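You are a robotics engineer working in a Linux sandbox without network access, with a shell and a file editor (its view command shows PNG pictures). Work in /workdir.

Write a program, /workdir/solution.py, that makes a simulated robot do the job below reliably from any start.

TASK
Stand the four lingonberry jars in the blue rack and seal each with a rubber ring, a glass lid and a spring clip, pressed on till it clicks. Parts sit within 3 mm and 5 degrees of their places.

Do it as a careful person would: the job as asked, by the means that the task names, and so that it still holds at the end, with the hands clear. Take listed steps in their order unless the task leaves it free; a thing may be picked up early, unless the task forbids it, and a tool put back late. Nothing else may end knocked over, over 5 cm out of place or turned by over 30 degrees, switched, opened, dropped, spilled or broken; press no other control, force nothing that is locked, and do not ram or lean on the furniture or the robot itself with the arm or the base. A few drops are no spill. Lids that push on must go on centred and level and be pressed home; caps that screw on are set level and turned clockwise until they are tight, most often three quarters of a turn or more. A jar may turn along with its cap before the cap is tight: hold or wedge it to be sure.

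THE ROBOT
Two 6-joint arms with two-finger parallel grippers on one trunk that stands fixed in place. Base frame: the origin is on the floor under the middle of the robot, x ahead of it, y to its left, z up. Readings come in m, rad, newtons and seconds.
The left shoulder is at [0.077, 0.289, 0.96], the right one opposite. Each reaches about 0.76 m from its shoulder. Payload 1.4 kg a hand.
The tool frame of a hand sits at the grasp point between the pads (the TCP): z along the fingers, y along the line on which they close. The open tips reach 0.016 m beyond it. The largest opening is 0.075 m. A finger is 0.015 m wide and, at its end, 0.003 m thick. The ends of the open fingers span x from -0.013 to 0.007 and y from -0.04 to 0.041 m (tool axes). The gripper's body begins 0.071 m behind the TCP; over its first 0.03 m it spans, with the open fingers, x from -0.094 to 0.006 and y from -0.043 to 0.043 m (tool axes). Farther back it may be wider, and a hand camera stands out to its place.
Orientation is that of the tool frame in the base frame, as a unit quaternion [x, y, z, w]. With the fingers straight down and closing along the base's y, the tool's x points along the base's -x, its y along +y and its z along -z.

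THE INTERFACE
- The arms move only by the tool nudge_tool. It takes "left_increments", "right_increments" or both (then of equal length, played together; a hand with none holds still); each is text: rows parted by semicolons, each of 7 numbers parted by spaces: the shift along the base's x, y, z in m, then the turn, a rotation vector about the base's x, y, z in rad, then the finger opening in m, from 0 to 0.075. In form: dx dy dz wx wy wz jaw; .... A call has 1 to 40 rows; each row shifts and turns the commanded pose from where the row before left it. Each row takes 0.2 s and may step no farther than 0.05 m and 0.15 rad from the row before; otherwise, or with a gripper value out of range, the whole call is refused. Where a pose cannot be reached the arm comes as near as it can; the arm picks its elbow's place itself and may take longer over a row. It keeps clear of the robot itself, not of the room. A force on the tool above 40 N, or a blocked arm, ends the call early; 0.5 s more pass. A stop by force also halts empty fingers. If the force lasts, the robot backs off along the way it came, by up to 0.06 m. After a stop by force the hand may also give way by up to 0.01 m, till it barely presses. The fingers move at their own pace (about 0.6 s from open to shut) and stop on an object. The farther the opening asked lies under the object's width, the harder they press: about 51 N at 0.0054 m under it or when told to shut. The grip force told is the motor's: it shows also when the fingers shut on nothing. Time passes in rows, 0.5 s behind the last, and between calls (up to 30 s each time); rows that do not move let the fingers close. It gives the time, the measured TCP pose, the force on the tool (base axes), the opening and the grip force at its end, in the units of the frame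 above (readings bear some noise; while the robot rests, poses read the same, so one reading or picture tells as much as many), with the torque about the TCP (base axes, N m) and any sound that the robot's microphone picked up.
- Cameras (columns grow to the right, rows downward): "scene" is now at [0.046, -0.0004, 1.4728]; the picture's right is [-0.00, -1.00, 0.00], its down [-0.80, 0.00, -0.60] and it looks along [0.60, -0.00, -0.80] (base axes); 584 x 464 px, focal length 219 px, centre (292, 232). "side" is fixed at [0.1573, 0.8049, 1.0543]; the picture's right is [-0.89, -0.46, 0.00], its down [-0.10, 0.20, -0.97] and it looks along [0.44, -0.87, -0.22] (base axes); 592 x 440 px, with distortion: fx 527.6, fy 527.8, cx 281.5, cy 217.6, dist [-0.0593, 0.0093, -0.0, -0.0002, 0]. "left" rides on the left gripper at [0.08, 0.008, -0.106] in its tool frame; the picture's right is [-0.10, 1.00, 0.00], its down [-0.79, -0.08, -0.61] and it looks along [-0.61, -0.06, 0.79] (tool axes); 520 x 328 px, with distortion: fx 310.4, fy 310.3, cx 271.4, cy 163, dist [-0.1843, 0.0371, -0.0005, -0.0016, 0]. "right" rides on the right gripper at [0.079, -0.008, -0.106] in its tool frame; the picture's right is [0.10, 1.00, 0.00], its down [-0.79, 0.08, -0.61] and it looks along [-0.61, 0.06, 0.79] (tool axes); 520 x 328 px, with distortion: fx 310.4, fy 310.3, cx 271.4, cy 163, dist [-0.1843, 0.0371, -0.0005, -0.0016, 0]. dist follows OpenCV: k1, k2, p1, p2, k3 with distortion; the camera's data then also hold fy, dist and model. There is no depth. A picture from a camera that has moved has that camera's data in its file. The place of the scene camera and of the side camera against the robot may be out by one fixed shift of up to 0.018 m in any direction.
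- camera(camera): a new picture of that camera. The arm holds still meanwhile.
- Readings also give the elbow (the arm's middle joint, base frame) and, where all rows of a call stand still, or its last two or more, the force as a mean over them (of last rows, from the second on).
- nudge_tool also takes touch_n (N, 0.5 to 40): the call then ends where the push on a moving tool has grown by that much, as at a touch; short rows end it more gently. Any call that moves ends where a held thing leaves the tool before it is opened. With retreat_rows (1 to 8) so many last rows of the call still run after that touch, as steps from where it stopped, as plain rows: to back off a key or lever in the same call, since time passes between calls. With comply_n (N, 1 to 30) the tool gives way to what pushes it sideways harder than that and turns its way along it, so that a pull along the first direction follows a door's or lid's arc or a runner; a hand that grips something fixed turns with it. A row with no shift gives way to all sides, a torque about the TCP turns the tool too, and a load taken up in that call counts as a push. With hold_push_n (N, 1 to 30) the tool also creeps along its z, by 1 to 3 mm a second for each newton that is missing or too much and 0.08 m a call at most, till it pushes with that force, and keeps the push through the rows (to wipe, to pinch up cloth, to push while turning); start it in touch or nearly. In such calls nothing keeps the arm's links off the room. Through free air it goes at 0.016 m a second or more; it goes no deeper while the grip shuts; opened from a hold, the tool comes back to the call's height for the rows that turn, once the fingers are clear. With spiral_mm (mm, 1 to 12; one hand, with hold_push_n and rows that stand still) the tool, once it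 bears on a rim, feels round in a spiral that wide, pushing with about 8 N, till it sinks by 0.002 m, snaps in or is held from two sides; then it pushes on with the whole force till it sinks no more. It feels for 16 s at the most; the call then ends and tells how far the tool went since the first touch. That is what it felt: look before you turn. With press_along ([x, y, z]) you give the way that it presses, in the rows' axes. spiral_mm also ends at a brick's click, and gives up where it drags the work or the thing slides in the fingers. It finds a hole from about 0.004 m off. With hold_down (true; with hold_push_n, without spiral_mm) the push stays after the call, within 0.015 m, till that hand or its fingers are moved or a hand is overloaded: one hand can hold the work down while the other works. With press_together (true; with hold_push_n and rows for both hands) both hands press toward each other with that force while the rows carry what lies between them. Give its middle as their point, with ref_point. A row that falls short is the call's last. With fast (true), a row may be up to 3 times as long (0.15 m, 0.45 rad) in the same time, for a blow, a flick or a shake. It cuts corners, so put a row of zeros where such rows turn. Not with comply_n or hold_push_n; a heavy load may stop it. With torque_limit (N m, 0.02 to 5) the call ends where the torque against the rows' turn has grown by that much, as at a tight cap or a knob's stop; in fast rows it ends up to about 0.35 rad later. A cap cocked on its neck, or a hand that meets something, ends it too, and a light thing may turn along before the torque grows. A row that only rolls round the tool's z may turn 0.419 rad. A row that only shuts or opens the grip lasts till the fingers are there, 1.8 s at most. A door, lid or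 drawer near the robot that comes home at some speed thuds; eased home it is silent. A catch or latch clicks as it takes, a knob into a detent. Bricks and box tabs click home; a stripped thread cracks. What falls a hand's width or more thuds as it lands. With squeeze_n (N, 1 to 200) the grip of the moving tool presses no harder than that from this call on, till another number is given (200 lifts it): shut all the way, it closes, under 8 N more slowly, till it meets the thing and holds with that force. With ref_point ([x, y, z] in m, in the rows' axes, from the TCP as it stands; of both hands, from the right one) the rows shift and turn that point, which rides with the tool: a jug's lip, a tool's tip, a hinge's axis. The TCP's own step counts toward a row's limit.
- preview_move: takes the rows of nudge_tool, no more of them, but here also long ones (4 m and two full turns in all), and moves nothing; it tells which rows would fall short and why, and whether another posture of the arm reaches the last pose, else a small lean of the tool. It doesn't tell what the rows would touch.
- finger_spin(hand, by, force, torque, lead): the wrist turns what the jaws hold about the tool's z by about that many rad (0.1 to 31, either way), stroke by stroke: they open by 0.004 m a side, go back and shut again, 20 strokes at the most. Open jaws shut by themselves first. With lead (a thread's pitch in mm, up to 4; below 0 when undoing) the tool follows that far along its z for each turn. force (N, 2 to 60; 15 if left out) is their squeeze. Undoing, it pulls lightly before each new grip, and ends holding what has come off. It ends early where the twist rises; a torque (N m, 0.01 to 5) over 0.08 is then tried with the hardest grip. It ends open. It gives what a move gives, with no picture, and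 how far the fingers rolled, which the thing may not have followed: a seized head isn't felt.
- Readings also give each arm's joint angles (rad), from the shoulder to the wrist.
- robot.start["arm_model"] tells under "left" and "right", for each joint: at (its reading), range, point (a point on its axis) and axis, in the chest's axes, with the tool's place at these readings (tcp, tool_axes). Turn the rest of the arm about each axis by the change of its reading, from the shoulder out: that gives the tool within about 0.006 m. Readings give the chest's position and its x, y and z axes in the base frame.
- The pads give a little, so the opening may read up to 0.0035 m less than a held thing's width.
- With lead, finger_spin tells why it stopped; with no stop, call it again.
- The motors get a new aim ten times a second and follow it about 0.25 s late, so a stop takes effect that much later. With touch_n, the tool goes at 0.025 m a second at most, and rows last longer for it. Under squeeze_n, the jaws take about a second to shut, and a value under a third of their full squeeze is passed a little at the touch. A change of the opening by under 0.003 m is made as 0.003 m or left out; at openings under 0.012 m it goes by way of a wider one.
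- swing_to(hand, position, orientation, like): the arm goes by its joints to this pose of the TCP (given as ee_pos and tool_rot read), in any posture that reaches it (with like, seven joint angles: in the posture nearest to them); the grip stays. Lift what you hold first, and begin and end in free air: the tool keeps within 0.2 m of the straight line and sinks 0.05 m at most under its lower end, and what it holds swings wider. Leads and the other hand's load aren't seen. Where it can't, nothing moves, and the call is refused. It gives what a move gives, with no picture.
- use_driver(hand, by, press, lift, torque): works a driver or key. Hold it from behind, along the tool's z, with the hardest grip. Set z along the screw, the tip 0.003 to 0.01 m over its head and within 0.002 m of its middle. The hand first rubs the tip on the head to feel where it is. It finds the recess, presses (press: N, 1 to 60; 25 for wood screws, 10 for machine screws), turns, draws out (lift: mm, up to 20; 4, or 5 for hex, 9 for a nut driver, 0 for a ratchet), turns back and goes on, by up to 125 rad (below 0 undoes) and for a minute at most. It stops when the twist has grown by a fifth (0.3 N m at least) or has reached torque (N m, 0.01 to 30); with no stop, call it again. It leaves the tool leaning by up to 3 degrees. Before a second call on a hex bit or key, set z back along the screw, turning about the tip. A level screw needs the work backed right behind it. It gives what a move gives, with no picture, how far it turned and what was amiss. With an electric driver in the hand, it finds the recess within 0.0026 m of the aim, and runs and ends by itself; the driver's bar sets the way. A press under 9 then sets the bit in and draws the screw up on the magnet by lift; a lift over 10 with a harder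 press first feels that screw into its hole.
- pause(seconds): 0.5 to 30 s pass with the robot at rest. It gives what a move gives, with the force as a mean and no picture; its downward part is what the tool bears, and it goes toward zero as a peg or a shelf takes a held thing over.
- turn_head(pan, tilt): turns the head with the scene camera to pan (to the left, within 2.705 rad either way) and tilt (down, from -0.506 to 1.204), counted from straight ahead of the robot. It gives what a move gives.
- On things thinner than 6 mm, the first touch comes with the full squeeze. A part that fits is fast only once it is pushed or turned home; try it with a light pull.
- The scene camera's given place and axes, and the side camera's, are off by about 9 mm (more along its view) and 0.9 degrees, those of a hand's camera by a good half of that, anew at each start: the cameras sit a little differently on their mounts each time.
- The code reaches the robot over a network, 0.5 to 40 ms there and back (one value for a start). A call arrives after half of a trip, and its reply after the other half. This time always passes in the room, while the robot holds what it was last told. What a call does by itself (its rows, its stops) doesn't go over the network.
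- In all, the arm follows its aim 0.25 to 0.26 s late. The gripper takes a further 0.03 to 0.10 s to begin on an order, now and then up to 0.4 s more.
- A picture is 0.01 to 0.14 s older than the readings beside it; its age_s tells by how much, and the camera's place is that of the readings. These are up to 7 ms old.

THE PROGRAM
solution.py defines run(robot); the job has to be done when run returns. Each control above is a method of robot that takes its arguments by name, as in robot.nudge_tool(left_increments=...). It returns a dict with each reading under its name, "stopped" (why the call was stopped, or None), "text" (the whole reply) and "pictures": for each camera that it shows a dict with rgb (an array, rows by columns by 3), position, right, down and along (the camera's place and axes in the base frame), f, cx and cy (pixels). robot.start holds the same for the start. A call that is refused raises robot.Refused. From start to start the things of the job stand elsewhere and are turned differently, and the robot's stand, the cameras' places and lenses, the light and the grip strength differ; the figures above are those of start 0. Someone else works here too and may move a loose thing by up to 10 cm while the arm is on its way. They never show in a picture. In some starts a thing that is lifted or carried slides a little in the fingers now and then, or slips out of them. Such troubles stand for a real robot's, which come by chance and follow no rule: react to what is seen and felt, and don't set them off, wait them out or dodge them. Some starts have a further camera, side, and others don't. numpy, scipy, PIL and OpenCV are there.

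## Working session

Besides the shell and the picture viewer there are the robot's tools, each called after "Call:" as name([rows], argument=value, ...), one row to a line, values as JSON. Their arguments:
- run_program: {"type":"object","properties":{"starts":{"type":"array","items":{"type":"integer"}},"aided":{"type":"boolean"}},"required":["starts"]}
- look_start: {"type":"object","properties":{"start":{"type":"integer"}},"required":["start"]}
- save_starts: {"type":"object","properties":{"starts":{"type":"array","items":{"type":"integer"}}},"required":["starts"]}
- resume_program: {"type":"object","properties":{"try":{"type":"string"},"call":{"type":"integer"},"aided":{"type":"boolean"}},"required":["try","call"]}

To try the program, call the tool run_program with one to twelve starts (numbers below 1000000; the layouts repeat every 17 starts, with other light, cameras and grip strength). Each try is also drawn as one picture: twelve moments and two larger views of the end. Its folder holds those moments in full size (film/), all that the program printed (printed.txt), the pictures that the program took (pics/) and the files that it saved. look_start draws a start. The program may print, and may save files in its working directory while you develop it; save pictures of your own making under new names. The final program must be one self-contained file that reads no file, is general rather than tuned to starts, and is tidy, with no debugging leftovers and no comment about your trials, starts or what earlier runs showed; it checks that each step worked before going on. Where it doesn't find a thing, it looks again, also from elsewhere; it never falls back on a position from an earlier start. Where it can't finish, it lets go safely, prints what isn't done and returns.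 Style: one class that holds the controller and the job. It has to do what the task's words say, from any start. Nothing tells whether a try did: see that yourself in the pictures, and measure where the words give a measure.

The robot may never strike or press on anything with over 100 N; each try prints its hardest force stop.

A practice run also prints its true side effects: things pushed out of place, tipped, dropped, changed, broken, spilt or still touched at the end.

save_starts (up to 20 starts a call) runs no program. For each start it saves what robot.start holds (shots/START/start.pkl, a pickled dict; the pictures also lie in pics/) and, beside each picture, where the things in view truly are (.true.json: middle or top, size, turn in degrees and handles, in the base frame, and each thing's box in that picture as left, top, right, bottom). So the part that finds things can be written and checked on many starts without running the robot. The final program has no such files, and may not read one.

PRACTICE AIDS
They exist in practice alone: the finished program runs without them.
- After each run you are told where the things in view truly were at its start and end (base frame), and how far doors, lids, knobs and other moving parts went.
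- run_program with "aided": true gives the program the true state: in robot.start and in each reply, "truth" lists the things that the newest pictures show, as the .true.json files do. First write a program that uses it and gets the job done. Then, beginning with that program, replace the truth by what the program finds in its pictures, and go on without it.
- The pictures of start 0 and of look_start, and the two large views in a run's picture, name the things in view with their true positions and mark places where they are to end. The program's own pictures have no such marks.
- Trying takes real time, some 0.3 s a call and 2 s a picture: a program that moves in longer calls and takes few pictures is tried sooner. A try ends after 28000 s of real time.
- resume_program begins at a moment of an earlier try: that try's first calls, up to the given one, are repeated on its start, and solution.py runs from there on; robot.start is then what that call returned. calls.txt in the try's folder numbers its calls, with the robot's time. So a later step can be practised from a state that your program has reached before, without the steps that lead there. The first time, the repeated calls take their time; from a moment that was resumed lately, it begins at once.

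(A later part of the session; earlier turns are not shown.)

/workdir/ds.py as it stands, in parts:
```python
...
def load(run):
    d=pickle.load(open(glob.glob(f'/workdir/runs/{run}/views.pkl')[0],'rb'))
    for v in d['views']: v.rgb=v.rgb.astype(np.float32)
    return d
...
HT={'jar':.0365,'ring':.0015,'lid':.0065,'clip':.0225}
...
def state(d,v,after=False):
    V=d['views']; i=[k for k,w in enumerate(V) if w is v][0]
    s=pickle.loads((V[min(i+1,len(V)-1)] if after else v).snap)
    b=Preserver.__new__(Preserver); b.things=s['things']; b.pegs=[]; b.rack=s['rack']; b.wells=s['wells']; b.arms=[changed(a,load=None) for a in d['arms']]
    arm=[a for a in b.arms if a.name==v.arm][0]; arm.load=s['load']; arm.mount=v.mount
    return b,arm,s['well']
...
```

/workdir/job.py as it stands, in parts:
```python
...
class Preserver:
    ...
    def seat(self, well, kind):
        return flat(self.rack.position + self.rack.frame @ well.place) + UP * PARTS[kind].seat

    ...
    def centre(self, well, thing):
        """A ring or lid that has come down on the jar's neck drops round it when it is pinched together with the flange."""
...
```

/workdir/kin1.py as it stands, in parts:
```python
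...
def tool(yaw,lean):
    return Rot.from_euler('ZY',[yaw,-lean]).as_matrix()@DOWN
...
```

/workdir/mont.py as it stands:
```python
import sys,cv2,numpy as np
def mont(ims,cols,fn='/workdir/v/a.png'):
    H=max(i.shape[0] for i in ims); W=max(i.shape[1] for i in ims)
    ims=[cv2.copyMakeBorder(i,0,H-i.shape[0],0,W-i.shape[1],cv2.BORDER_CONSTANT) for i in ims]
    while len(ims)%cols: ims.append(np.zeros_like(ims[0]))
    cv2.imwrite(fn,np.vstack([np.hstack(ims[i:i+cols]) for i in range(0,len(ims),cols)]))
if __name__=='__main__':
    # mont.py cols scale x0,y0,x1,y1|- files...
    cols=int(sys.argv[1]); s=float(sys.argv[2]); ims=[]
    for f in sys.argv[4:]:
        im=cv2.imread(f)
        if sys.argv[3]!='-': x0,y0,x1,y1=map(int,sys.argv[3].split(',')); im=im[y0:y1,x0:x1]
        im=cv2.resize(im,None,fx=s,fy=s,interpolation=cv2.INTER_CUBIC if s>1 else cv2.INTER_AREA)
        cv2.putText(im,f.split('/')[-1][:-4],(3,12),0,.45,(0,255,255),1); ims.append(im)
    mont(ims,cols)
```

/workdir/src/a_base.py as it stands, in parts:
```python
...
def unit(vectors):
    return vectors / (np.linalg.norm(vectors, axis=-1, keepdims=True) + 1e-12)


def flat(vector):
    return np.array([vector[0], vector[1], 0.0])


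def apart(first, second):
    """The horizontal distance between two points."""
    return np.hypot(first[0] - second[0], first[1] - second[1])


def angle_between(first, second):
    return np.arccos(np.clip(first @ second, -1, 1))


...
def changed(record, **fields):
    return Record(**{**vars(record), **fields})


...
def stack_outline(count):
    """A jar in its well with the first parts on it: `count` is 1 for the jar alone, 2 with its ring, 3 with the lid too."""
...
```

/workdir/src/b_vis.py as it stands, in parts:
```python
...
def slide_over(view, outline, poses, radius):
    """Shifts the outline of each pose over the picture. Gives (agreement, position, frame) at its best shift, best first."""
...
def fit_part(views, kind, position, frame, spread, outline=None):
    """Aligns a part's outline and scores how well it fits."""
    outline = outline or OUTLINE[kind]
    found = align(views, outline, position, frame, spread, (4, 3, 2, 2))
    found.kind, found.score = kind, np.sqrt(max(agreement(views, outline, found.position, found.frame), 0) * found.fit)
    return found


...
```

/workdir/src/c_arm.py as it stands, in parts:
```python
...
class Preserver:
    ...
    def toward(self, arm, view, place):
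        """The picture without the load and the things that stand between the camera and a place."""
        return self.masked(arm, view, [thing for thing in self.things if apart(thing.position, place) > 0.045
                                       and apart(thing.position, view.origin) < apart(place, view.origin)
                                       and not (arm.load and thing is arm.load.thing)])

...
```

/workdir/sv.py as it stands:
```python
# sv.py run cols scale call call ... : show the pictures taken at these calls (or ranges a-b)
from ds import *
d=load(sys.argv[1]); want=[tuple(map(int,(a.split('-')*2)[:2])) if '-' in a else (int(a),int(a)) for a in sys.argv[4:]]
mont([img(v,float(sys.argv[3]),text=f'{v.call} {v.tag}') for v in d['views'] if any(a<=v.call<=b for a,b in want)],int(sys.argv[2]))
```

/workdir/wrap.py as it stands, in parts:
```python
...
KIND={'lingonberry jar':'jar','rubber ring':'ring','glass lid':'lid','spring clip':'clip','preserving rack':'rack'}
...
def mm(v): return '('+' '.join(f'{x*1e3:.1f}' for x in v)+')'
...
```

Call:
run_program(starts=[3,6], aided=true)

```text
start 3: the program ran to its end; ended at 1471 s after 870 calls; force stops 0; side effects: none; picture: runs/044_start3/film.png
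truly, at the start (base frame, m): preserving rack middle [0.401, 0.039, 0.759], turned -87.0 degrees; lingonberry jar middle [0.522, 0.457, 0.776], turned -79.0 degrees; rubber ring middle [0.465, 0.236, 0.767], turned -84.0 degrees; glass lid middle [0.497, 0.327, 0.756], turned 147.0 degrees; lingonberry jar middle [0.451, -0.343, 0.786], turned -88.0 degrees; rubber ring middle [0.444, -0.143, 0.767], turned -88.0 degrees; glass lid middle [0.564, -0.249, 0.746], turned 127.0 degrees; lingonberry jar middle [0.29, 0.437, 0.786], turned 92.0 degrees; rubber ring middle [0.296, 0.22, 0.767], turned -84.0 degrees; glass lid middle [0.383, 0.454, 0.756], turned -149.0 degrees; lingonberry jar middle [0.256, -0.455, 0.768], turned -6.0 degrees; rubber ring middle [0.274, -0.149, 0.767], turned -88.0 degrees; glass lid middle [0.356, -0.362, 0.756], turned 104.0 degrees; spring clip middle [0.387, 0.229, 0.772], turned -84.0 degrees; spring clip middle [0.367, -0.197, 0.772], turned 6.0 degrees; spring clip middle [0.307, 0.334, 0.772], turned 87.0 degrees
truly, at the end (base frame, m): preserving rack middle [0.401, 0.039, 0.759], turned -87.0 degrees; lingonberry jar middle [0.349, 0.087, 0.784], turned -123.0 degrees; rubber ring middle [0.454, -0.009, 0.813], turned -122.0 degrees; glass lid middle [0.35, 0.088, 0.821], turned 103.0 degrees; lingonberry jar middle [0.454, -0.009, 0.784], turned -47.0 degrees; rubber ring middle [0.354, -0.012, 0.813], turned -112.0 degrees; glass lid middle [0.454, -0.008, 0.821], turned 158.0 degrees; lingonberry jar middle [0.45, 0.091, 0.784], turned -1.0 degrees; rubber ring middle [0.35, 0.087, 0.813], turned -102.0 degrees; glass lid middle [0.384, 0.456, 0.756], turned -149.0 degrees; lingonberry jar middle [0.355, -0.013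, 0.784], turned 53.0 degrees; rubber ring middle [0.487, -0.028, 0.767], turned -99.0 degrees; glass lid middle [0.355, -0.012, 0.821], turned 158.0 degrees; spring clip middle [0.46, -0.011, 0.826], turned -111.0 degrees; spring clip middle [0.369, -0.197, 0.772], turned 6.0 degrees; spring clip middle [0.355, -0.006, 0.826], turned -1.0 degrees

start 6: the program ran to its end; ended at 1004 s after 609 calls; force stops 0; side effects: none; picture: runs/044_start6/film.png
truly, at the start (base frame, m): preserving rack middle [0.425, -0.11, 0.759], turned 82.0 degrees; lingonberry jar middle [0.602, 0.298, 0.776], turned -112.0 degrees; rubber ring middle [0.504, 0.114, 0.767], turned -84.0 degrees; glass lid middle [0.517, 0.202, 0.756], turned 169.0 degrees; lingonberry jar middle [0.494, -0.5, 0.786], turned -90.0 degrees; rubber ring middle [0.492, -0.3, 0.767], turned -90.0 degrees; glass lid middle [0.407, -0.402, 0.756], turned 53.0 degrees; lingonberry jar middle [0.314, 0.296, 0.786], turned -84.0 degrees; rubber ring middle [0.335, 0.097, 0.767], turned -84.0 degrees; glass lid middle [0.399, 0.304, 0.756], turned -84.0 degrees; lingonberry jar middle [0.28, -0.615, 0.768], turned -6.0 degrees; rubber ring middle [0.322, -0.302, 0.767], turned -90.0 degrees; glass lid middle [0.409, -0.501, 0.756], turned -90.0 degrees; spring clip middle [0.426, 0.106, 0.772], turned -84.0 degrees; spring clip middle [0.596, -0.445, 0.762], turned -85.0 degrees; spring clip middle [0.328, 0.202, 0.772], turned -34.0 degrees
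truly, at the end (base frame, m): preserving rack middle [0.425, -0.11, 0.759], turned 82.0 degrees; lingonberry jar middle [0.369, -0.153, 0.784], turned -168.0 degrees; rubber ring middle [0.383, -0.054, 0.813], turned -117.0 degrees; glass lid middle [0.37, -0.154, 0.821], turned 126.0 degrees; lingonberry jar middle [0.467, -0.168, 0.784], turned -45.0 degrees; rubber ring middle [0.37, -0.153, 0.813], turned -24.0 degrees; glass lid middle [0.483, -0.068, 0.821], turned 71.0 degrees; lingonberry jar middle [0.383, -0.054, 0.784], turned -131.0 degrees; rubber ring middle [0.467, -0.168, 0.813], turned -111.0 degrees; glass lid middle [0.383, -0.054, 0.821], turned -120.0 degrees; lingonberry jar middle [0.482, -0.068, 0.784], turned 129.0 degrees; rubber ring middle [0.483, -0.068, 0.813], turned -139.0 degrees; glass lid middle [0.467, -0.168, 0.821], turned -39.0 degrees; spring clip middle [0.39, -0.056, 0.826], turned -104.0 degrees; spring clip middle [0.488, -0.064, 0.826], turned -54.0 degrees; spring clip middle [0.376, -0.151, 0.826], turned -72.0 degrees
```

```bash
cd /workdir; cat > lg.sh <<'EOF'
#!/bin/bash
# lg.sh run : brief log
grep -E "===|TROUBLE|EXAMINE|NOT SEEN|PINCH|stacks|real|Error|LIMIT|  !|lower False|press" runs/$1/out.txt | grep -v "left the tool\|heard: snap'\]" | sed -e 's/EXAMINE//; s/known /k/; s/plan [0-9.]*s //; s/=== step/#/' | cut -c1-${2:-150}
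EOF
chmod +x lg.sh; ./lg.sh 044_start6
```

```text
[47 69s] # 1 jar k4 right [ 0.267 -0.585  0.766] tilt 85.8 cost 0.5 lean 10 yaw 0 side 0
[77 122s]   jar seated tilt 0.0 0.77 (-0.0 -0.0 0.6) truth (0.784, 0, '(0.0 0.0)')
[77 122s] # 2 jar k3 right [ 0.478 -0.507  0.75 ] tilt 1.6 cost 0.3 lean 10 yaw -26 side 0
[101 164s]   jar seated tilt 0.0 0.70 (0.0 0.0 0.2) truth (0.784, 0, '(0.0 0.0)')
[101 164s] # 3 jar k2 left [0.592 0.304 0.74 ] tilt 1.2 cost 0.7 lean 20 yaw 0 side 0
[130 218s]   jar seated tilt 0.0 0.62 (0.0 -0.0 1.4) truth (0.784, 0, '(0.0 0.0)')
[130 218s] # 4 jar k1 left [0.307 0.304 0.75 ] tilt 2.5 cost 0.3 lean 5 yaw 1 side 0
[161 274s]   jar seated tilt 0.0 0.65 (0.0 -0.0 1.8) truth (0.784, 0, '(0.0 0.0)')
[161 274s] # 5 ring k4 left [0.495 0.123 0.766] tilt 2.8 cost 0.0 lean 10 yaw -22 side 1
[199 332s]   ring seated tilt 0.6 0.89 (-0.4 1.2 2.8) truth (0.813, 0, '(0.0 0.0)')
[199 332s] # 6 ring k3 right [ 0.305 -0.308  0.766] tilt 4.1 cost 0.3 lean 10 yaw -47 side -1
[241 398s]   ring seated tilt 0.5 0.92 (1.6 -0.0 1.5) truth (0.813, 0, '(0.0 0.0)')
[241 398s] # 7 ring k2 right [0.331 0.102 0.766] tilt 2.0 cost 0.0 lean 10 yaw 56 side -1
[279 456s]   ring crooked tilt 9.8 0.92 (0.8 -2.8 3.7) truth (0.818, 9, '(1.0 -1.0)')
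[279 456s]  PINCH
[291 477s]   ring seated tilt 1.2 0.92 (0.7 -4.8 1.4) truth (0.813, 0, '(-1.0 -1.0)')
[291 477s] # 8 ring k1 right [ 0.478 -0.308  0.766] tilt 0.9 cost 0.0 lean 10 yaw -1 side -1
[347 563s]   ring seated tilt 1.5 0.83 (-0.7 -1.5 0.1) truth (0.813, 0, '(1.0 0.0)')
[347 563s] # 9 lid k4 right [ 0.392 -0.409  0.745] tilt 3.6 cost 0.0 lean 10 yaw -33 side 0
[374 608s]   lid crooked tilt 9.9 0.95 (6.2 2.7 -0.5) truth (0.821, 0, '(0.0 0.0)')
[374 608s]  PINCH
[386 630s]   lid seated tilt 0.1 0.94 (6.8 0.0 2.3) truth (0.821, 0, '(1.0 1.0)')
[386 630s] # 10 lid k3 right [ 0.397 -0.512  0.738] tilt 3.8 cost 0.0 lean 10 yaw -32 side 0
[408 666s]   lid seated tilt 0.1 0.87 (-0.8 -3.1 1.8) truth (0.821, 0, '(0.0 -1.0)')
[408 666s] # 11 lid k2 left [0.515 0.205 0.741] tilt 2.0 cost 0.6 lean 20 yaw 3 side 0
[438 721s]   lid seated tilt 0.2 0.80 (-0.8 -3.2 1.0) truth (0.821, 0, '(1.0 0.0)')
[438 721s] # 12 lid k1 left [0.393 0.308 0.749] tilt 0.5 cost 0.0 lean 10 yaw 1 side 0
[444 738s] TROUBLE the lid is not in the hand
[446 740s] # 13 lid k1 left [0.392 0.3   0.749] tilt 0.1 cost 0.3 lean 10 yaw -45 side 0
[449 745s]  NOT SEEN [0.3915 0.2999 0.7493] tilt 0.1 score 0.82 ([0.429, 0.254, 0.756], 0)
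[452 749s]  NOT SEEN [0.3915 0.2999 0.7493] tilt 0.1 score 0.82 ([0.429, 0.254, 0.756], 0)
[455 751s] TROUBLE the lid is not where it was
[457 755s]   ! left ['left hand out of reach, approached as far as the arm can: row 3 (row 3: joint 4 at its end (1 is at the should']
[457 755s] # 14 lid k1 left [0.422 0.251 0.738] tilt 3.1 cost 0.0 lean 10 yaw -8 side 0
[480 792s]   lid seated tilt 0.1 0.77 (0.0 -0.9 2.5) truth (0.821, 0, '(1.0 -1.0)')
[480 792s] # 15 clip k4 left [0.415 0.108 0.744] tilt 1.0 cost 0.0 lean 10 yaw -28 side 0
[507 836s]  press heard: snap steps 6 before (-0.2 0.9 6.8) moved (-0.8 -0.8 -2.5)
[512 842s]   clip seated tilt 1.0 0.58 (0.8 0.0 -0.3) truth (0.826, 0, '(0.9 0.5)')
[512 842s] # 16 clip k3 right [ 0.579 -0.454  0.739] tilt 1.4 cost 0.5 lean 20 yaw -1 side 0
[541 895s]  press heard: snap steps 5 before (-1.4 -0.9 6.4) moved (-2.5 -0.3 -2.0)
[546 901s]   clip seated tilt 0.6 0.69 (1.3 0.1 -0.7) truth (0.826, 0, '(0.9 0.3)')
[546 901s] # 17 clip k2 right [ 0.374 -0.304  0.746] tilt 1.6 cost 0.0 lean 10 yaw -1 side 0
[570 941s]  press heard: snap steps 3 before (2.6 -0.2 10.7) moved (-3.6 -1.6 -7.7)
[575 947s]   clip seated tilt 0.9 0.69 (-0.2 -2.3 -0.6) truth (0.826, 0, '(15.9 100.3)')
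[575 947s] # 18 clip k1 right [0.313 0.197 0.747] tilt 2.9 cost 0.4 lean 20 yaw 63 side 0
[603 995s]  press heard: snap steps 7 before (-0.2 0.8 4.2) moved (-1.8 -0.6 -1.6)
[608 1001s]   clip seated tilt 0.5 0.72 (-0.4 -1.1 -1.9) truth (0.826, 0, '(1.0 0.1)')
[609 1004s] stacks [4, 4, 4, 4]
[609 1004s] real 1499
```

```bash
cd /workdir && ./lg.sh 044_start3
```

```text
[47 66s] # 1 jar k4 right [ 0.447 -0.333  0.747] tilt 3.0 cost 0.3 lean 10 yaw -5 side 0
[73 112s]   jar seated tilt 0.0 0.79 (-0.0 0.0 0.0) truth (0.784, 0, '(0.0 0.0)')
[73 112s] # 2 jar k3 right [ 0.252 -0.414  0.77 ] tilt 85.5 cost 0.3 lean 10 yaw 0 side 0
[101 159s]  lower False load off seat (2.8 4.0 10.6)
[111 174s]   jar seated tilt 0.0 0.68 (0.0 0.0 -0.3) truth (0.784, 0, '(0.0 0.0)')
[111 174s] # 3 jar k2 left [0.264 0.442 0.751] tilt 2.0 cost 0.4 lean 10 yaw 65 side 0
[134 213s]   jar seated tilt 0.0 0.72 (0.0 -0.0 -0.3) truth (0.784, 0, '(0.0 0.0)')
[134 213s] # 4 jar k1 left [0.493 0.46  0.741] tilt 4.5 cost 0.8 lean 20 yaw 5 side 0
[158 252s]   jar seated tilt 0.0 0.64 (0.0 -0.0 0.7) truth (0.784, 0, '(0.0 0.0)')
[158 252s] # 5 ring k4 left [ 0.264 -0.145  0.766] tilt 2.3 cost 0.0 lean 10 yaw -65 side -1
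[211 341s]   ring crooked tilt 16.7 0.88 (7.8 -7.6 7.4) truth (0.819, 17, '(7.0 -4.0)')
[211 341s]  PINCH
[223 363s]   ring crooked tilt 23.1 0.62 (12.5 4.3 -2.2) truth (0.767, 68, '(32.0 -21.0)')
[223 363s]  PINCH
[234 382s]   ring crooked tilt 36.4 0.62 (6.0 13.2 11.1) truth (0.767, 68, '(32.0 -19.0)')
[234 382s]  PINCH
[247 406s]   ring crooked tilt 9.6 0.67 (3.7 -10.6 -14.4) truth (0.767, 69, '(32.0 -19.0)')
[247 406s]  PINCH
[259 429s]   ring missing tilt 9.6 0.67 (3.7 -10.6 -14.4) truth (0.767, 69, '(32.0 -19.0)')
[265 436s]   ring missing tilt 9.6 0.67 (3.4 -8.8 -14.4) truth (0.767, 69, '(32.0 -19.0)')
[303 498s] # 6 ring k3 left [0.448 0.251 0.766] tilt 35.0 cost 0.6 lean 10 yaw 53 side -1
[344 564s]   ring crooked tilt 11.3 0.92 (3.3 -4.2 6.7) truth (0.819, 12, '(2.0 -2.0)')
[344 564s]  PINCH
[355 583s]   ring seated tilt 1.8 0.93 (6.7 -2.8 5.6) truth (0.813, 0, '(0.0 0.0)')
[355 583s] # 7 ring k2 left [0.269 0.226 0.766] tilt 2.6 cost 0.2 lean 5 yaw -49 side -1
[393 640s]   ring crooked tilt 7.2 0.94 (1.4 0.9 5.3) truth (0.817, 8, '(1.0 0.0)')
[393 640s]  PINCH
[404 659s]   ring seated tilt 1.3 0.94 (3.5 5.0 2.7) truth (0.813, 0, '(0.0 0.0)')
[404 659s] # 8 ring k1 right [ 0.433 -0.134  0.766] tilt 2.2 cost 0.0 lean 10 yaw 24 side -1
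[452 743s] TROUBLE the ring doesn't come off its seat
[454 745s] # 9 ring k1 right [ 0.442 -0.13   0.766] tilt 0.2 cost 0.3 lean 10 yaw -21 side -1
[505 828s]   ring seated tilt 1.4 0.87 (-0.2 1.2 -0.3) truth (0.813, 0, '(-1.0 0.0)')
[505 828s] # 10 ring k0 None
[601 999s] # 11 ring k0 None
[697 1180s] # 12 ring k0 None
[697 1180s] # 13 lid k5 right [ 0.555 -0.233  0.737] tilt 3.0 cost 0.9 lean 25 yaw 8 side 0
[721 1220s]   lid seated tilt 0.1 0.83 (1.7 1.8 -0.6) truth (0.821, 0, '(1.0 0.0)')
[721 1220s] # 14 lid k4 right [ 0.359 -0.361  0.738] tilt 12.4 cost 0.1 lean 5 yaw -27 side 0
[745 1259s]   lid seated tilt 0.1 0.78 (2.6 2.2 0.2) truth (0.821, 0, '(1.0 0.0)')
[745 1259s] # 15 lid k3 left [0.479 0.343 0.742] tilt 2.8 cost 0.1 lean 10 yaw 6 side 0
[768 1298s]   lid seated tilt 0.0 0.74 (-0.8 1.0 -1.2) truth (0.821, 0, '(0.0 0.0)')
[768 1298s] # 16 clip k4 left [0.366 0.238 0.752] tilt 0.7 cost 0.0 lean 10 yaw -11 side 0
[797 1347s]  press heard: snap steps 6 before (-2.4 2.2 4.3) moved (-2.0 0.6 -1.6)
[802 1353s]   clip seated tilt 1.3 0.71 (1.7 -3.4 -0.6) truth (0.826, 0, '(0.1 0.3)')
[802 1353s] # 17 clip k3 left [0.289 0.345 0.747] tilt 3.4 cost 0.2 lean 5 yaw 41 side 0
[830 1400s]  press heard: snap steps 7 before (-0.5 -0.4 6.4) moved (-2.3 -1.5 -1.7)
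[835 1406s]   clip seated tilt 1.1 0.71 (1.3 -0.0 0.7) truth (0.826, 0, '(-0.1 0.7)')
[835 1406s] # 18 clip k2 right [ 0.269 -0.241  0.75 ] tilt 1.7 cost 0.3 lean 10 yaw 61 side 0
[864 1460s]  press heard: snap steps 5 before (0.5 -0.2 5.9) moved (0.1 -0.8 -1.7)
[869 1466s]   clip seated tilt 0.0 0.64 (3.4 3.6 -1.1) truth (0.826, 0, '(5.9 -99.3)')
[870 1471s] stacks [4, 4, 4, 1]
[870 1471s] real 2138
```

```bash
cd /workdir && sed -n '/step 5 /,/step 6 /p' runs/044_start3/out.txt | cut -c1-170 | head -40; python3 - <<'EOF'
import sys; sys.path.insert(0,'/workdir')
from ds import *
d=load('044_start3'); print([(v.call,v.tag) for v in d['views'] if 158<v.call<226])
EOF
```

```text
[158 252s] === step 5 ring known 4 plan 0.8s left [ 0.264 -0.145  0.766] tilt 2.3 cost 0.0 lean 10 yaw -65 side -1
[161 258s]  seen [ 0.271  -0.1535  0.766 ] tilt 0.1 score 0.69 ([0.274, -0.149, 0.767], 0)
[163 264s]  in err (1.0 -0.5 4.3)
[165 266s]  pinch 0.0568 0.9
[173 276s]  seen [ 0.2762 -0.1469  0.7707] tilt 32.2 score 0.98 ([0.282, -0.147, 0.766], 32)
[178 286s]  in err (-1.4 0.3 4.6)
[182 289s]  load (8.2 25.0 22.5) d (2.4 -1.8 0.5) pitch 11.1 roll 12.5 score 0.94/0.18 w 0.0051
[185 294s]  load (8.2 25.0 22.5) d (0.6 -0.1 -0.7) pitch 11.7 roll 11.4 score 0.91/0.85 w 0.0051
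[185 294s]  jar None
[199 322s]  load (9.5 25.0 20.5) d (1.4 -0.0 -2.0) pitch 13.0 roll 10.1 score 0.88/0.71 w 0.0049
[199 322s]  jar ('(6.5 -8.2 0.5)', 0.49)
[203 328s]  load (9.5 25.0 20.5) d (-0.2 0.1 0.2) pitch 13.4 roll 9.6 score 0.75/0.76 w 0.0049
[203 328s]  jar ('(3.1 -5.7 0.2)', 0.54)
[206 335s]  lower True load off seat (1.4 -0.6 15.9)
[211 341s]  EXAMINE ring crooked tilt 16.7 0.88 (7.8 -7.6 7.4) truth (0.819, 17, '(7.0 -4.0)')
[211 341s]  PINCH
[214 347s]  jar ('(5.3 -3.5 0.3)', 0.55)
[217 355s]  in err (3.2 -3.8 5.1)
[223 363s]  EXAMINE ring crooked tilt 23.1 0.62 (12.5 4.3 -2.2) truth (0.767, 68, '(32.0 -21.0)')
[223 363s]  PINCH
[226 367s]  jar ('(6.6 -4.9 1.1)', 0.69)
[228 373s]  in err (4.0 -2.2 10.3)
[234 382s]  EXAMINE ring crooked tilt 36.4 0.62 (6.0 13.2 11.1) truth (0.767, 68, '(32.0 -19.0)')
[234 382s]  PINCH
[237 387s]  jar ('(3.7 -4.4 0.7)', 0.65)
[241 397s]  in err (-0.3 2.6 1.6)
[247 406s]  EXAMINE ring crooked tilt 9.6 0.67 (3.7 -10.6 -14.4) truth (0.767, 69, '(32.0 -19.0)')
[247 406s]  PINCH
[250 413s]  jar ('(7.1 -8.5 0.8)', 0.77)
[253 421s]  in err (-0.0 0.8 0.9)
[259 429s]  EXAMINE ring missing tilt 9.6 0.67 (3.7 -10.6 -14.4) truth (0.767, 69, '(32.0 -19.0)')
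[262 432s]  rack ('(-0.9 0.8 0.8)', 0.66, 71)
[265 436s]  EXAMINE ring missing tilt 9.6 0.67 (3.4 -8.8 -14.4) truth (0.767, 69, '(32.0 -19.0)')
[303 498s] === step 6 ring known 3 plan 0.7s left [0.448 0.251 0.766] tilt 35.0 cost 0.6 lean 10 yaw 53 side -1
[(161, 'take'), (173, 'take'), (182, 'held'), (185, 'put'), (189, 'put'), (192, 'put'), (195, 'put'), (199, 'put'), (203, 'hover'), (211, 'inspect'), (214, 'pinch'), (223, 'inspect')]
```

```bash
cd /workdir && python3 sv.py 044_start3 3 0.85 173 185 199 203 211 214 223 189 195
```

```text
(no output)
```

View /workdir/v/a.png

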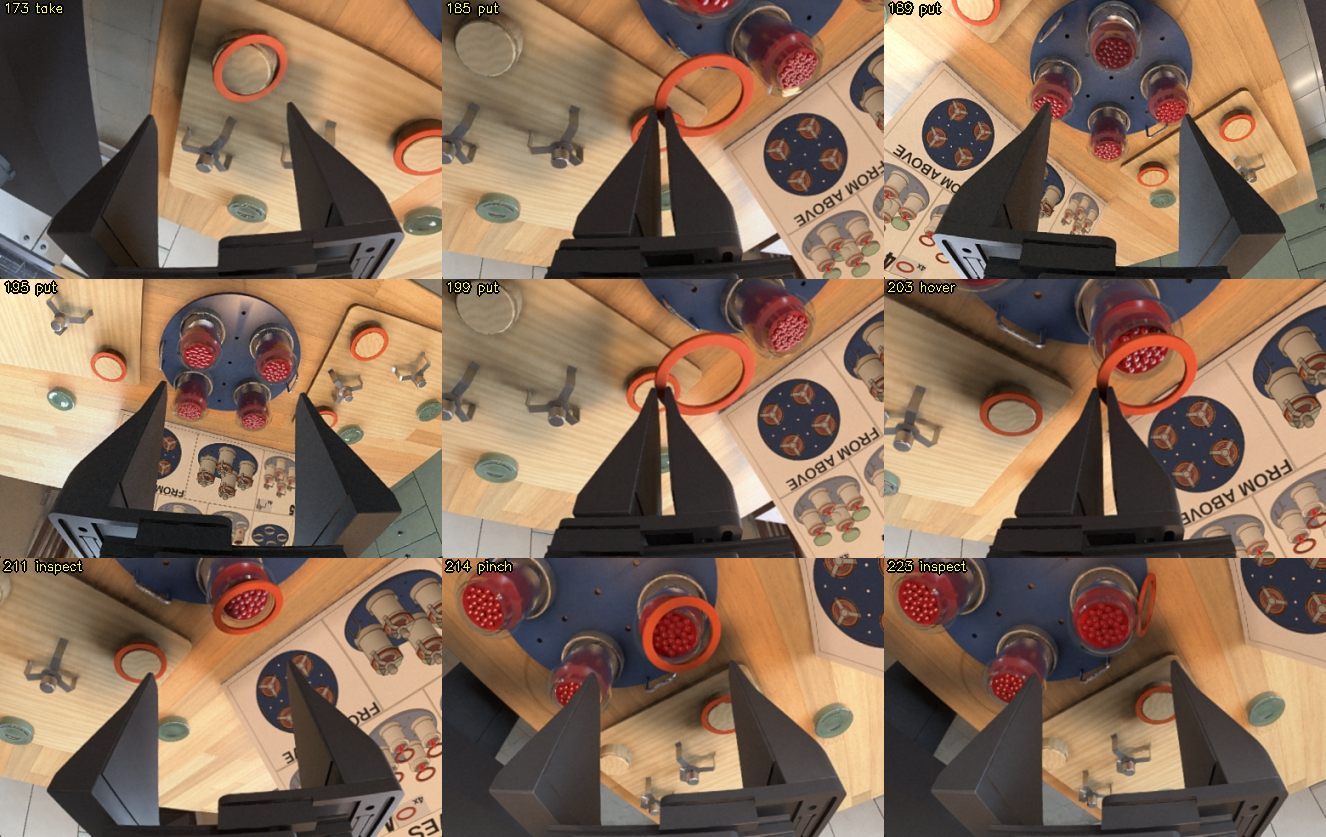

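```bash
cd /workdir && cat > t24.py <<'EOF'
from ds import *
# relative error (load - jar) at hover, in the hand's level axes (x: away from camera, y: across, z)
rows=[]
for r in sys.argv[1:]:
    d=load(r)
    for v in d['views']:
        if v.tag!='hover': continue
        b,arm,well=state(d,v,True)
        if not arm.load: b,arm,well=state(d,v)
        if not arm.load or arm.load.thing.kind=='jar': continue
        k=arm.load.thing.kind; js=b.seat(well,'jar')
        inh=changed(v,origin=arm.mount[0],axes=arm.mount[1])
        sp=[0.004,0.003,0.004,0.1,0.1,0.05] if k=='ring' else [0.004,0.001,0.004,0.02,0.1,0.05]
        L=fit_part([inh],k,arm.load.position,arm.load.frame,sp)
        lp=lambda l: v.tool[0]+v.tool[1]@(l.position+l.frame[:,2]*HT[k])
        T=[t for t in v.truth if KIND.get(t['name'])==k and t['centre'][2]>.829]; J=[t for t in v.truth if KIND.get(t['name'])=='jar']
        if not T: continue
        t=max(T,key=lambda t:t['centre'][2]); j=min(J,key=lambda j:apart(j['centre'],t['centre']))
        rel=centre(t)-centre(j)
        fw=unit(flat(js-v.origin)); A=np.array([fw,np.cross(UP,fw),UP])
        o=stack_outline(len(well.stack)); w=b.toward(arm,v,js); g=slide_over(w,o,[(js,np.eye(3))],.02)[0][1]
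        s=f'{r} {v.call} {k:4s}'; E=[]
        for zs in (.0001,.0003,.001,.005):
            F=fit_part([w],'jar',g,np.eye(3),[.005,.005,zs,.003,.003,.001],o)
            e=A@(lp(arm.load)-(F.position+UP*.0365)-rel); s+=' '+mm(e); E.append(e)
        e=A@(lp(L)-(F.position+UP*.0365)-rel); E.append(e); print(s,'| refit',mm(e)); rows.append((k,E))
for k in ('ring','lid','clip'):
    E=np.array([e for kk,e in rows if kk==k])*1e3
    print(k,len(E),' '.join(f'{m.round(1)}±{s.round(1)}' for m,s in zip(E.mean(0),E.std(0))))
EOF
python3 t24.py 043_start2 043_start7 044_start3 044_start6; sed -n '/step 8 /,/step 10 /p' runs/044_start3/out.txt | cut -c1-130 | grep -v " load"
```

```text
043_start2 220 ring (-2.8 0.5 1.5) (-2.5 0.5 1.1) (-1.7 0.3 0.2) (-1.6 0.3 0.0) | refit (-2.3 0.2 1.0)
043_start2 260 ring (-3.4 -0.3 -0.1) (-3.4 -0.3 -0.1) (-3.4 -0.3 -0.1) (-3.4 -0.3 -0.1) | refit (-4.4 -0.1 1.1)
043_start2 308 ring (-1.7 0.0 0.5) (-1.5 0.0 0.1) (-1.1 0.0 -0.3) (-1.0 -0.0 -0.4) | refit (-3.3 -0.6 2.1)
043_start2 391 lid  (-0.6 -0.6 -0.1) (-0.7 -0.6 0.0) (-0.8 -0.6 0.2) (-0.8 -0.6 0.2) | refit (-0.2 -0.6 -0.0)
043_start2 416 lid  (-1.0 -1.3 -0.1) (-1.1 -1.3 0.1) (-1.3 -1.3 0.8) (-1.4 -1.3 1.0) | refit (-1.3 -1.3 1.5)
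043_start2 438 lid  (1.6 -0.5 -2.5) (1.5 -0.5 -2.3) (1.3 -0.5 -1.8) (1.2 -0.5 -1.6) | refit (0.0 -0.2 0.0)
043_start7 390 ring (-2.0 -1.5 0.9) (-1.9 -1.4 0.7) (-1.8 -1.4 0.5) (-1.7 -1.4 0.4) | refit (-2.5 -1.8 1.2)
043_start7 415 lid  (-0.7 0.8 1.6) (-0.4 0.7 1.2) (0.3 0.6 -0.0) (0.4 0.6 -0.3) | refit (1.0 0.7 -0.7)
043_start7 440 clip (0.2 0.3 -0.5) (0.5 0.2 -1.3) (1.3 0.1 -3.1) (1.5 0.1 -3.4) | refit (0.5 0.2 -2.4)
044_start3 203 ring (-3.0 1.4 2.3) (-2.9 1.4 2.1) (-1.8 1.1 0.8) (-1.2 0.9 0.1) | refit (-0.9 0.9 -0.1)
044_start3 336 ring (-3.0 0.5 2.0) (-2.5 0.5 1.4) (-1.6 0.3 0.3) (-1.4 0.3 -0.0) | refit (-1.9 0.1 0.9)
044_start3 386 ring (-2.6 0.2 2.2) (-2.4 0.1 1.6) (-2.1 0.1 0.7) (-2.0 0.1 0.5) | refit (-2.2 0.1 0.9)
044_start3 497 ring (-1.9 -1.0 1.0) (-1.9 -1.0 1.0) (-1.9 -1.0 0.9) (-1.9 -1.0 0.9) | refit (-2.1 -1.1 1.2)
044_start3 712 lid  (1.6 -1.0 -1.8) (1.4 -1.0 -1.4) (1.2 -1.0 -0.9) (1.1 -1.0 -0.8) | refit (0.8 -0.7 -0.7)
044_start3 737 lid  (1.0 -0.7 -1.5) (0.9 -0.7 -1.4) (0.8 -0.7 -1.1) (0.8 -0.7 -1.0) | refit (-0.2 -0.4 1.0)
044_start3 761 lid  (4.0 -0.7 -3.6) (4.0 -0.7 -3.8) (4.2 -0.7 -4.1) (4.2 -0.7 -4.2) | refit (1.4 -0.4 -1.1)
044_start3 786 clip (-3.6 -0.4 2.5) (-3.0 -0.5 1.6) (-1.6 -0.7 -0.5) (-1.4 -0.7 -0.8) | refit (-2.1 -0.9 0.0)
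044_start3 818 clip (1.2 -0.5 1.3) (1.3 -0.5 1.2) (1.6 -0.6 0.1) (1.9 -0.7 -0.9) | refit (1.5 -0.9 -0.4)
044_start6 193 ring (-1.5 1.5 1.2) (-1.2 1.5 0.6) (-0.6 1.4 -0.4) (-0.5 1.4 -0.7) | refit (-2.0 1.8 1.1)
044_start6 233 ring (-3.3 -0.2 2.0) (-3.4 -0.2 2.1) (-3.4 -0.2 2.2) (-3.4 -0.2 2.2) | refit (-4.7 0.1 3.4)
044_start6 271 ring (-2.6 0.4 -0.3) (-2.5 0.4 -0.4) (-2.5 0.4 -0.4) (-2.5 0.4 -0.4) | refit (-5.1 -0.2 2.1)
044_start6 341 ring (-1.2 0.6 -0.6) (-1.6 0.5 -0.1) (-2.2 0.4 0.8) (-2.3 0.4 1.0) | refit (-2.6 0.2 2.1)
044_start6 365 lid  (1.3 -0.8 -0.8) (1.3 -0.8 -0.9) (1.4 -0.8 -1.4) (1.5 -0.8 -1.7) | refit (-0.2 -0.5 1.0)
044_start6 401 lid  (2.9 0.4 -2.2) (2.9 0.4 -2.0) (2.4 0.3 -1.1) (1.9 0.1 0.2) | refit (0.3 0.4 2.6)
044_start6 429 lid  (0.1 0.9 0.6) (0.3 0.9 0.2) (0.7 0.9 -0.9) (0.9 0.9 -1.2) | refit (-0.7 0.5 -0.0)
044_start6 473 lid  (0.0 0.9 1.3) (0.1 0.9 1.0) (0.4 0.9 0.0) (0.6 0.9 -0.6) | refit (0.1 0.5 0.4)
044_start6 496 clip (0.0 -0.3 0.4) (0.1 -0.3 0.2) (0.9 -0.5 -1.6) (1.2 -0.6 -2.3) | refit (0.6 -0.8 -1.7)
044_start6 531 clip (-2.7 -0.2 0.5) (-3.4 -0.2 1.1) (-4.2 -0.2 1.9) (-4.3 -0.2 2.0) | refit (-4.2 -0.1 2.0)
044_start6 593 clip (-1.5 1.0 -1.2) (-1.8 0.9 -0.9) (-2.8 0.9 -0.1) (-3.4 0.9 0.4) | refit (-3.8 0.7 0.5)
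ring 12 [-2.4  0.2  1. ]±[0.7 0.8 1. ] [-2.3  0.2  0.8]±[0.7 0.8 0.8] [-2.   0.1  0.4]±[0.8 0.8 0.7] [-1.9  0.1  0.3]±[0.9 0.7 0.8] [-2.8 -0.   1.4]±[1.2 0.9 0.8]
lid 11 [ 0.9 -0.2 -0.8]±[1.5 0.8 1.6] [ 0.9 -0.2 -0.8]±[1.5 0.8 1.5] [ 1.  -0.3 -0.9]±[1.4 0.8 1.3] [ 1.  -0.3 -0.9]±[1.4 0.7 1.3] [ 0.1 -0.2  0.4]±[0.7 0.6 1. ]
clip 6 [-1.1 -0.   0.5]±[1.7 0.5 1.2] [-1.1 -0.1  0.3]±[1.8 0.5 1.1] [-0.8 -0.2 -0.5]±[2.2 0.5 1.5] [-0.8 -0.2 -0.8]±[2.4 0.5 1.7] [-1.2 -0.3 -0.3]±[2.2 0.6 1.4]
[404 659s] === step 8 ring known 1 plan 0.2s right [ 0.433 -0.134  0.766] tilt 2.2 cost 0.0 lean 10 yaw 24 side -1
[408 670s]  seen [ 0.4386 -0.1321  0.7659] tilt 0.1 score 0.94 ([0.444, -0.143, 0.767], 0)
[410 675s]  in err (0.3 -0.2 2.4)
[412 682s]  pinch 0.0568 2.1
[420 692s]  seen [ 0.4399 -0.1325  0.766 ] tilt 0.1 score 0.93 ([0.444, -0.142, 0.767], 0)
[423 696s]  seen [ 0.4393 -0.1329  0.766 ] tilt 0.1 score 0.95 ([0.444, -0.142, 0.767], 0)
[425 702s]  in err (-1.4 -0.1 0.7)
[427 704s]   ! right ['stopped in row 1 (right hand): the held thing left the tool; the commanded pose is now the measured one']
[429 706s]  pinch 0.0568 4.5
[430 708s]   ! right ['stopped in row 5 (right hand): the held thing left the tool; the commanded pose is now the measured one']
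[437 717s]  seen [ 0.4431 -0.1317  0.766 ] tilt 0.2 score 0.78 ([0.446, -0.142, 0.769], 5)
[440 721s]  seen [ 0.4404 -0.1331  0.7681] tilt 6.8 score 0.93 ([0.446, -0.142, 0.769], 5)
[443 726s]  seen [ 0.4421 -0.1297  0.766 ] tilt 0.2 score 0.81 ([0.446, -0.142, 0.769], 5)
[446 731s]  seen [ 0.4405 -0.1312  0.7678] tilt 6.6 score 0.93 ([0.446, -0.142, 0.769], 5)
[449 736s]  seen [ 0.4429 -0.1333  0.7664] tilt 6.3 score 0.93 ([0.446, -0.142, 0.769], 5)
[452 743s]  seen [ 0.442  -0.1298  0.766 ] tilt 0.2 score 0.76 ([0.446, -0.142, 0.769], 5)
[452 743s] TROUBLE the ring doesn't come off its seat
[454 745s] === step 9 ring known 1 plan 0.3s right [ 0.442 -0.13   0.766] tilt 0.2 cost 0.3 lean 10 yaw -21 side -1
[457 749s]  seen [ 0.4409 -0.1302  0.7676] tilt 6.5 score 0.95 ([0.446, -0.142, 0.769], 5)
[460 756s]  seen [ 0.4429 -0.1335  0.7661] tilt 6.3 score 0.94 ([0.446, -0.142, 0.769], 5)
[463 762s]  seen [ 0.4425 -0.1305  0.766 ] tilt 0.2 score 0.76 ([0.446, -0.142, 0.769], 5)
[466 766s]  seen [ 0.4408 -0.1292  0.7673] tilt 6.5 score 0.95 ([0.446, -0.142, 0.769], 5)
[469 770s]  seen [ 0.4422 -0.1287  0.7659] tilt 0.2 score 0.81 ([0.446, -0.142, 0.769], 5)
[472 777s]  seen [ 0.4431 -0.1322  0.766 ] tilt 0.1 score 0.78 ([0.446, -0.142, 0.769], 5)
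[474 782s]  in err (2.3 -0.4 3.4)
[476 785s]  pinch 0.0568 1.0
[484 795s]  seen [ 0.4349 -0.1322  0.764 ] tilt 31.8 score 0.96 ([0.437, -0.14, 0.766], 31)
[486 801s]  in err (0.7 1.4 4.5)
[493 808s]  jar ('(-0.1 3.2 -0.1)', 0.62)
[497 815s]  jar ('(0.7 2.4 0.0)', 0.63)
[505 828s]  EXAMINE ring seated tilt 1.4 0.87 (-0.2 1.2 -0.3) truth (0.813, 0, '(-1.0 0.0)')
[505 828s] === step 10 ring known 0 plan 0.1s None
```

```bash
cd /workdir && for r in 044_start3 044_start6; do awk '/step [0-9]+ (lid|clip)/{p=1} p' runs/$r/out.txt | grep -E "step| load| lower" | cut -c1-100 | sed 's/=== step \([0-9]*\) \([a-z]*\).*/#\1 \2/; s/^\[[0-9]* [0-9]*s\] //; s/ w 0.*//' ; done | head -70
```

```text
#13 lid
 load (5.8 0.4 26.2) d (-0.1 0.4 4.0) pitch 20.7 roll -0.7 score 0.84/0.33
 load (5.7 -0.3 25.0) d (-0.1 -0.6 -1.1) pitch 19.6 roll -0.2 score 0.81/0.64
 load (5.7 -0.3 25.0) d (0.3 0.4 -0.2) pitch 20.1 roll -0.9 score 0.76/0.72
 lower True load off seat (1.2 1.4 -0.2)
#14 lid
 load (1.9 -0.4 23.0) d (-1.2 -0.4 2.9) pitch 10.2 roll 1.7 score 0.88/0.73
 load (1.9 -0.4 23.0) d (0.4 0.3 -1.4) pitch 9.4 roll -0.1 score 0.72/0.61
 load (2.4 -0.1 20.9) d (0.6 0.2 -2.1) pitch 9.4 roll 0.9 score 0.82/0.63
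 lower True load off seat (1.0 0.8 0.9)
#15 lid
 load (11.0 -0.5 18.2) d (0.6 -0.5 -5.2) pitch 13.7 roll -0.7 score 0.81/0.38
 load (11.0 -0.5 18.2) d (1.7 1.1 -3.4) pitch 13.7 roll -2.2 score 0.69/0.64
 load (11.0 -0.5 18.2) d (1.8 0.8 -3.6) pitch 14.1 roll -1.2 score 0.78/0.65
 lower True load off seat (1.8 -1.9 -2.2)
#16 clip
 load (12.7 0.6 48.3) d (1.0 0.6 0.8) pitch 11.2 roll -0.6 score 0.74/0.41
 load (12.7 0.6 48.3) d (-0.2 0.1 -0.2) pitch 10.4 roll -1.0 score 0.70/0.71
 load (12.7 0.6 48.3) d (-0.6 -0.2 0.2) pitch 9.8 roll -0.7 score 0.67/0.59
 lower True load off seat (-2.7 2.5 -0.7)
 press heard: snap steps 6 before (-2.4 2.2 4.3) moved (-2.0 0.6 -1.6)
#17 clip
 load (6.8 0.7 47.4) d (1.5 0.7 0.7) pitch 4.3 roll -0.8 score 0.75/0.20
 load (6.8 0.7 47.4) d (-0.2 -0.1 -0.1) pitch 3.6 roll -1.0 score 0.72/0.67
 load (6.8 0.7 47.4) d (-0.3 -0.2 -0.2) pitch 3.3 roll -1.0 score 0.64/0.57
 lower True load off seat (-0.6 -0.4 1.4)
 press heard: snap steps 7 before (-0.5 -0.4 6.4) moved (-2.3 -1.5 -1.7)
#18 clip
 load (7.5 -0.3 48.7) d (-1.4 -0.3 1.2) pitch 11.2 roll 0.1 score 0.77/0.47
 load (7.5 -0.3 48.7) d (-0.3 0.4 0.1) pitch 10.4 roll -0.7 score 0.71/0.66
 load (7.5 -0.3 48.7) d (0.0 0.0 -0.4) pitch 10.7 roll -0.3 score 0.68/0.63
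 lower True load off seat (0.7 -0.1 0.9)
 press heard: snap steps 5 before (0.5 -0.2 5.9) moved (0.1 -0.8 -1.7)
#9 lid
 load (8.0 -0.4 18.6) d (6.3 -0.4 -7.8) pitch 3.3 roll 0.2 score 0.79/0.38
 load (8.0 -0.4 18.6) d (0.8 0.1 -1.5) pitch 3.5 roll 0.1 score 0.76/0.71
 load (8.0 -0.4 18.6) d (1.9 0.1 -2.8) pitch 6.5 roll 0.3 score 0.76/0.67
 lower True load off seat (1.0 0.3 -0.0)
#10 lid
 load (6.2 -0.4 25.6) d (0.3 -0.4 1.3) pitch 8.2 roll 1.3 score 0.87/0.50
 load (6.2 -0.4 25.6) d (0.6 0.7 -1.1) pitch 9.1 roll -1.0 score 0.75/0.62
 load (6.2 -0.4 25.6) d (0.7 0.1 -1.4) pitch 9.0 roll 0.2 score 0.79/0.72
 lower True load off seat (2.0 0.1 -2.2)
#11 lid
 load (4.1 0.2 25.2) d (-1.0 0.2 2.4) pitch 19.4 roll -0.1 score 0.77/0.72
 load (4.1 0.2 25.2) d (0.7 -0.2 -1.0) pitch 19.5 roll -0.5 score 0.80/0.78
 load (4.1 0.2 25.2) d (1.2 -0.1 -1.7) pitch 20.1 roll -1.2 score 0.76/0.70
 lower True load off seat (0.6 -1.8 0.7)
#12 lid
#13 lid
#14 lid
 load (0.7 -0.5 24.1) d (-3.0 -0.5 3.6) pitch 9.3 roll -0.8 score 0.79/0.54
 load (2.3 0.3 21.3) d (1.5 0.8 -2.8) pitch 9.7 roll -0.4 score 0.74/0.57
 load (2.3 0.3 21.3) d (0.2 -0.4 -0.7) pitch 9.4 roll -0.7 score 0.78/0.77
 lower True load off seat (0.3 0.2 1.0)
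#15 clip
 load (11.0 0.3 48.3) d (0.6 0.3 0.6) pitch 11.4 roll -0.3 score 0.70/0.66
 load (11.0 0.3 48.3) d (-0.3 -0.4 0.8) pitch 11.2 roll -0.3 score 0.64/0.63
 load (11.0 0.3 48.3) d (-1.5 -0.2 3.1) pitch 10.9 roll -0.6 score 0.64/0.63
 lower True load off seat (0.0 0.8 1.8)
 press heard: snap steps 6 before (-0.2 0.9 6.8) moved (-0.8 -0.8 -2.5)
#16 clip
 load (22.9 -0.3 48.5) d (5.3 -0.3 -1.1) pitch 20.2 roll 0.4 score 0.83/0.00
 load (22.9 -0.3 48.5) d (0.2 0.0 -0.0) pitch 20.5 roll 0.3 score 0.77/0.75
 load (22.9 -0.3 48.5) d (-0.7 0.6 0.7) pitch 19.3 roll -0.4 score 0.73/0.69
 lower True load off seat (-1.8 -1.0 1.4)
 press heard: snap steps 5 before (-1.4 -0.9 6.4) moved (-2.5 -0.3 -2.0)
#17 clip
 load (9.2 0.1 48.9) d (0.9 0.1 0.2) pitch 10.3 roll -0.2 score 0.79/0.49
 load (9.2 0.1 48.9) d (0.2 -0.0 0.0) pitch 10.8 roll -0.1 score 0.73/0.72
```

```bash
cd /workdir && cat > t25.py <<'EOF'
from ds import *
S=[]
for r in sys.argv[1:]:
    d=load(r); V=d['views']
    for i,v in enumerate(V):
        if v.tag!='hover': continue
        b,arm,well=state(d,v)
        if not arm.load or arm.load.thing.kind!='ring': continue
        T=[t for t in v.truth if KIND.get(t['name'])=='ring' and t['centre'][2]>.829]; J=[t for t in v.truth if KIND.get(t['name'])=='jar']
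        t=max(T,key=lambda t:t['centre'][2]); j=min(J,key=lambda j:apart(j['centre'],t['centre']))
        held=[w for w in V[:i] if w.tag=='held'][-1]
        S.append((b,arm,well,v,V[i-1],held,centre(t)-centre(j),t['tilt']))
def test(name):
    E=[];sc=[]
    for b,arm,well,v,pv,held,rel,tt in S:
        js=b.seat(well,'jar'); o=stack_outline(1); w=b.toward(arm,v,js); g=slide_over(w,o,[(js,np.eye(3))],.02)[0][1]
        F=fit_part([w],'jar',g,np.eye(3),[.005,.005,.0006,.003,.003,.001],o)
        fw=unit(flat(js-v.origin)); A=np.array([fw,np.cross(UP,fw),UP]); e=[]
        for p in (held,pv):
            L=fit_part([changed(p,origin=arm.mount[0],axes=arm.mount[1])],'ring',arm.load.position,arm.load.frame,[0.004,0.003,0.004,0.1,0.1,0.05])
            L=fit_part([changed(p,origin=arm.mount[0],axes=arm.mount[1])],'ring',L.position,L.frame,[0.004,0.003,0.004,0.1,0.1,0.05])
            e.append(A@(v.tool[0]+v.tool[1]@(L.position+L.frame[:,2]*.0015)-(F.position+UP*.0365)-rel))
        E.append(e); sc.append((F.score,L.score,(F.position-js)[2]*1e3,L.position[1]*1e3,angle_between(UP,v.tool[1]@L.frame[:,2])/DEG-tt))
    E=np.array(E)*1e3; print(f'{name:14s}',' '.join(f'{m.round(1)}±{s.round(1)}' for m,s in zip(E.mean(0),E.std(0))),np.abs(np.mean(sc,0)).round(3))
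test('base')
for nm,arr,i,dl in (('ringR',job.RING,0,.0004),('heapTop',job.HEAP,2,.0015),('heapTop',job.HEAP,2,-.0015),('heapR',job.HEAP,0,.0005),('heapR',job.HEAP,0,-.0005),('fruitTop',job.FRUIT,2,.0015),('fruitTop',job.FRUIT,2,-.0015),('fruitR',job.FRUIT,0,.0005),('fruitR',job.FRUIT,0,-.0005),('flangeLo',job.FLANGE,1,-.0015),('flangeLo',job.FLANGE,1,.0015)):
    arr[i]+=dl; test(f'{nm}{dl*1e3:+.1f}'); arr[i]-=dl
for dl in (-.0004,.0004):
    job.RING_HOLE+=dl; test(f'hole{dl*1e3:+.1f}'); job.RING_HOLE-=dl
EOF
python3 t25.py 043_start2 043_start7 044_start3 044_start6
```

```text
base           [-2.9  0.1  1.3]±[1.2 0.9 0.8] [-3.   0.   1.7]±[0.5 0.9 0.6] [ 0.602  0.851  0.488 12.11   0.177]
ringR+0.4      [-0.5  0.1 -1. ]±[0.8 0.7 0.6] [-0.6  0.1 -0.7]±[0.5 0.8 0.4] [ 0.602  0.86   0.488 12.387  0.225]
heapTop+1.5    [-2.5 -0.1  1.6]±[1.7 0.9 1.1] [-2.6 -0.1  2. ]±[1.1 0.9 0.9] [ 0.6    0.851  0.229 12.11   0.177]
heapTop-1.5    [-2.8  0.1  0.8]±[1.1 0.9 0.6] [-3.   0.   1.1]±[0.6 0.9 0.8] [ 0.587  0.851  1.067 12.11   0.177]
heapR+0.5      [-2.8  0.   1.5]±[1.3 0.9 0.9] [-3.   0.   1.9]±[0.7 0.9 0.7] [ 0.599  0.851  0.312 12.11   0.177]
heapR-0.5      [-2.8  0.1  1.1]±[1.2 0.9 0.7] [-3.   0.   1.4]±[0.5 0.9 0.6] [ 0.604  0.851  0.753 12.11   0.177]
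fruitTop+1.5   [-2.9  0.1  1.4]±[1.3 0.9 1. ] [-3.1  0.   1.8]±[0.7 0.9 0.7] [ 0.591  0.851  0.426 12.11   0.177]
fruitTop-1.5   [-2.7  0.   1.2]±[1.3 0.9 0.9] [-2.9  0.   1.5]±[0.6 0.9 0.6] [ 0.63   0.851  0.652 12.11   0.177]
fruitR+0.5     [-2.8  0.   1.3]±[1.3 0.9 0.9] [-3.   0.   1.7]±[0.7 0.9 0.6] [ 0.626  0.851  0.485 12.11   0.177]
fruitR-0.5     [-2.9  0.   1.3]±[1.3 0.9 0.9] [-3.   0.   1.7]±[0.6 0.9 0.7] [ 0.58   0.851  0.499 12.11   0.177]
flangeLo-1.5   [-2.5  0.   1. ]±[1.4 0.9 1. ] [-2.6 -0.   1.3]±[0.8 0.9 0.7] [ 0.611  0.851  0.856 12.11   0.177]
flangeLo+1.5   [-2.7  0.   1.2]±[1.4 0.9 0.9] [-2.8 -0.   1.5]±[0.7 0.9 0.7] [ 0.619  0.851  0.645 12.11   0.177]
hole-0.4       [-1.7  0.1  0. ]±[0.7 0.7 0.7] [-1.8  0.2  0.3]±[0.5 0.8 0.5] [ 0.602  0.86   0.488 12.286  0.044]
hole+0.4       [-4.1 -0.   2.7]±[1.8 1.1 1.2] [-4.1 -0.   2.9]±[1.3 1.1 1.5] [ 0.602  0.805  0.488 12.098  0.379]
```

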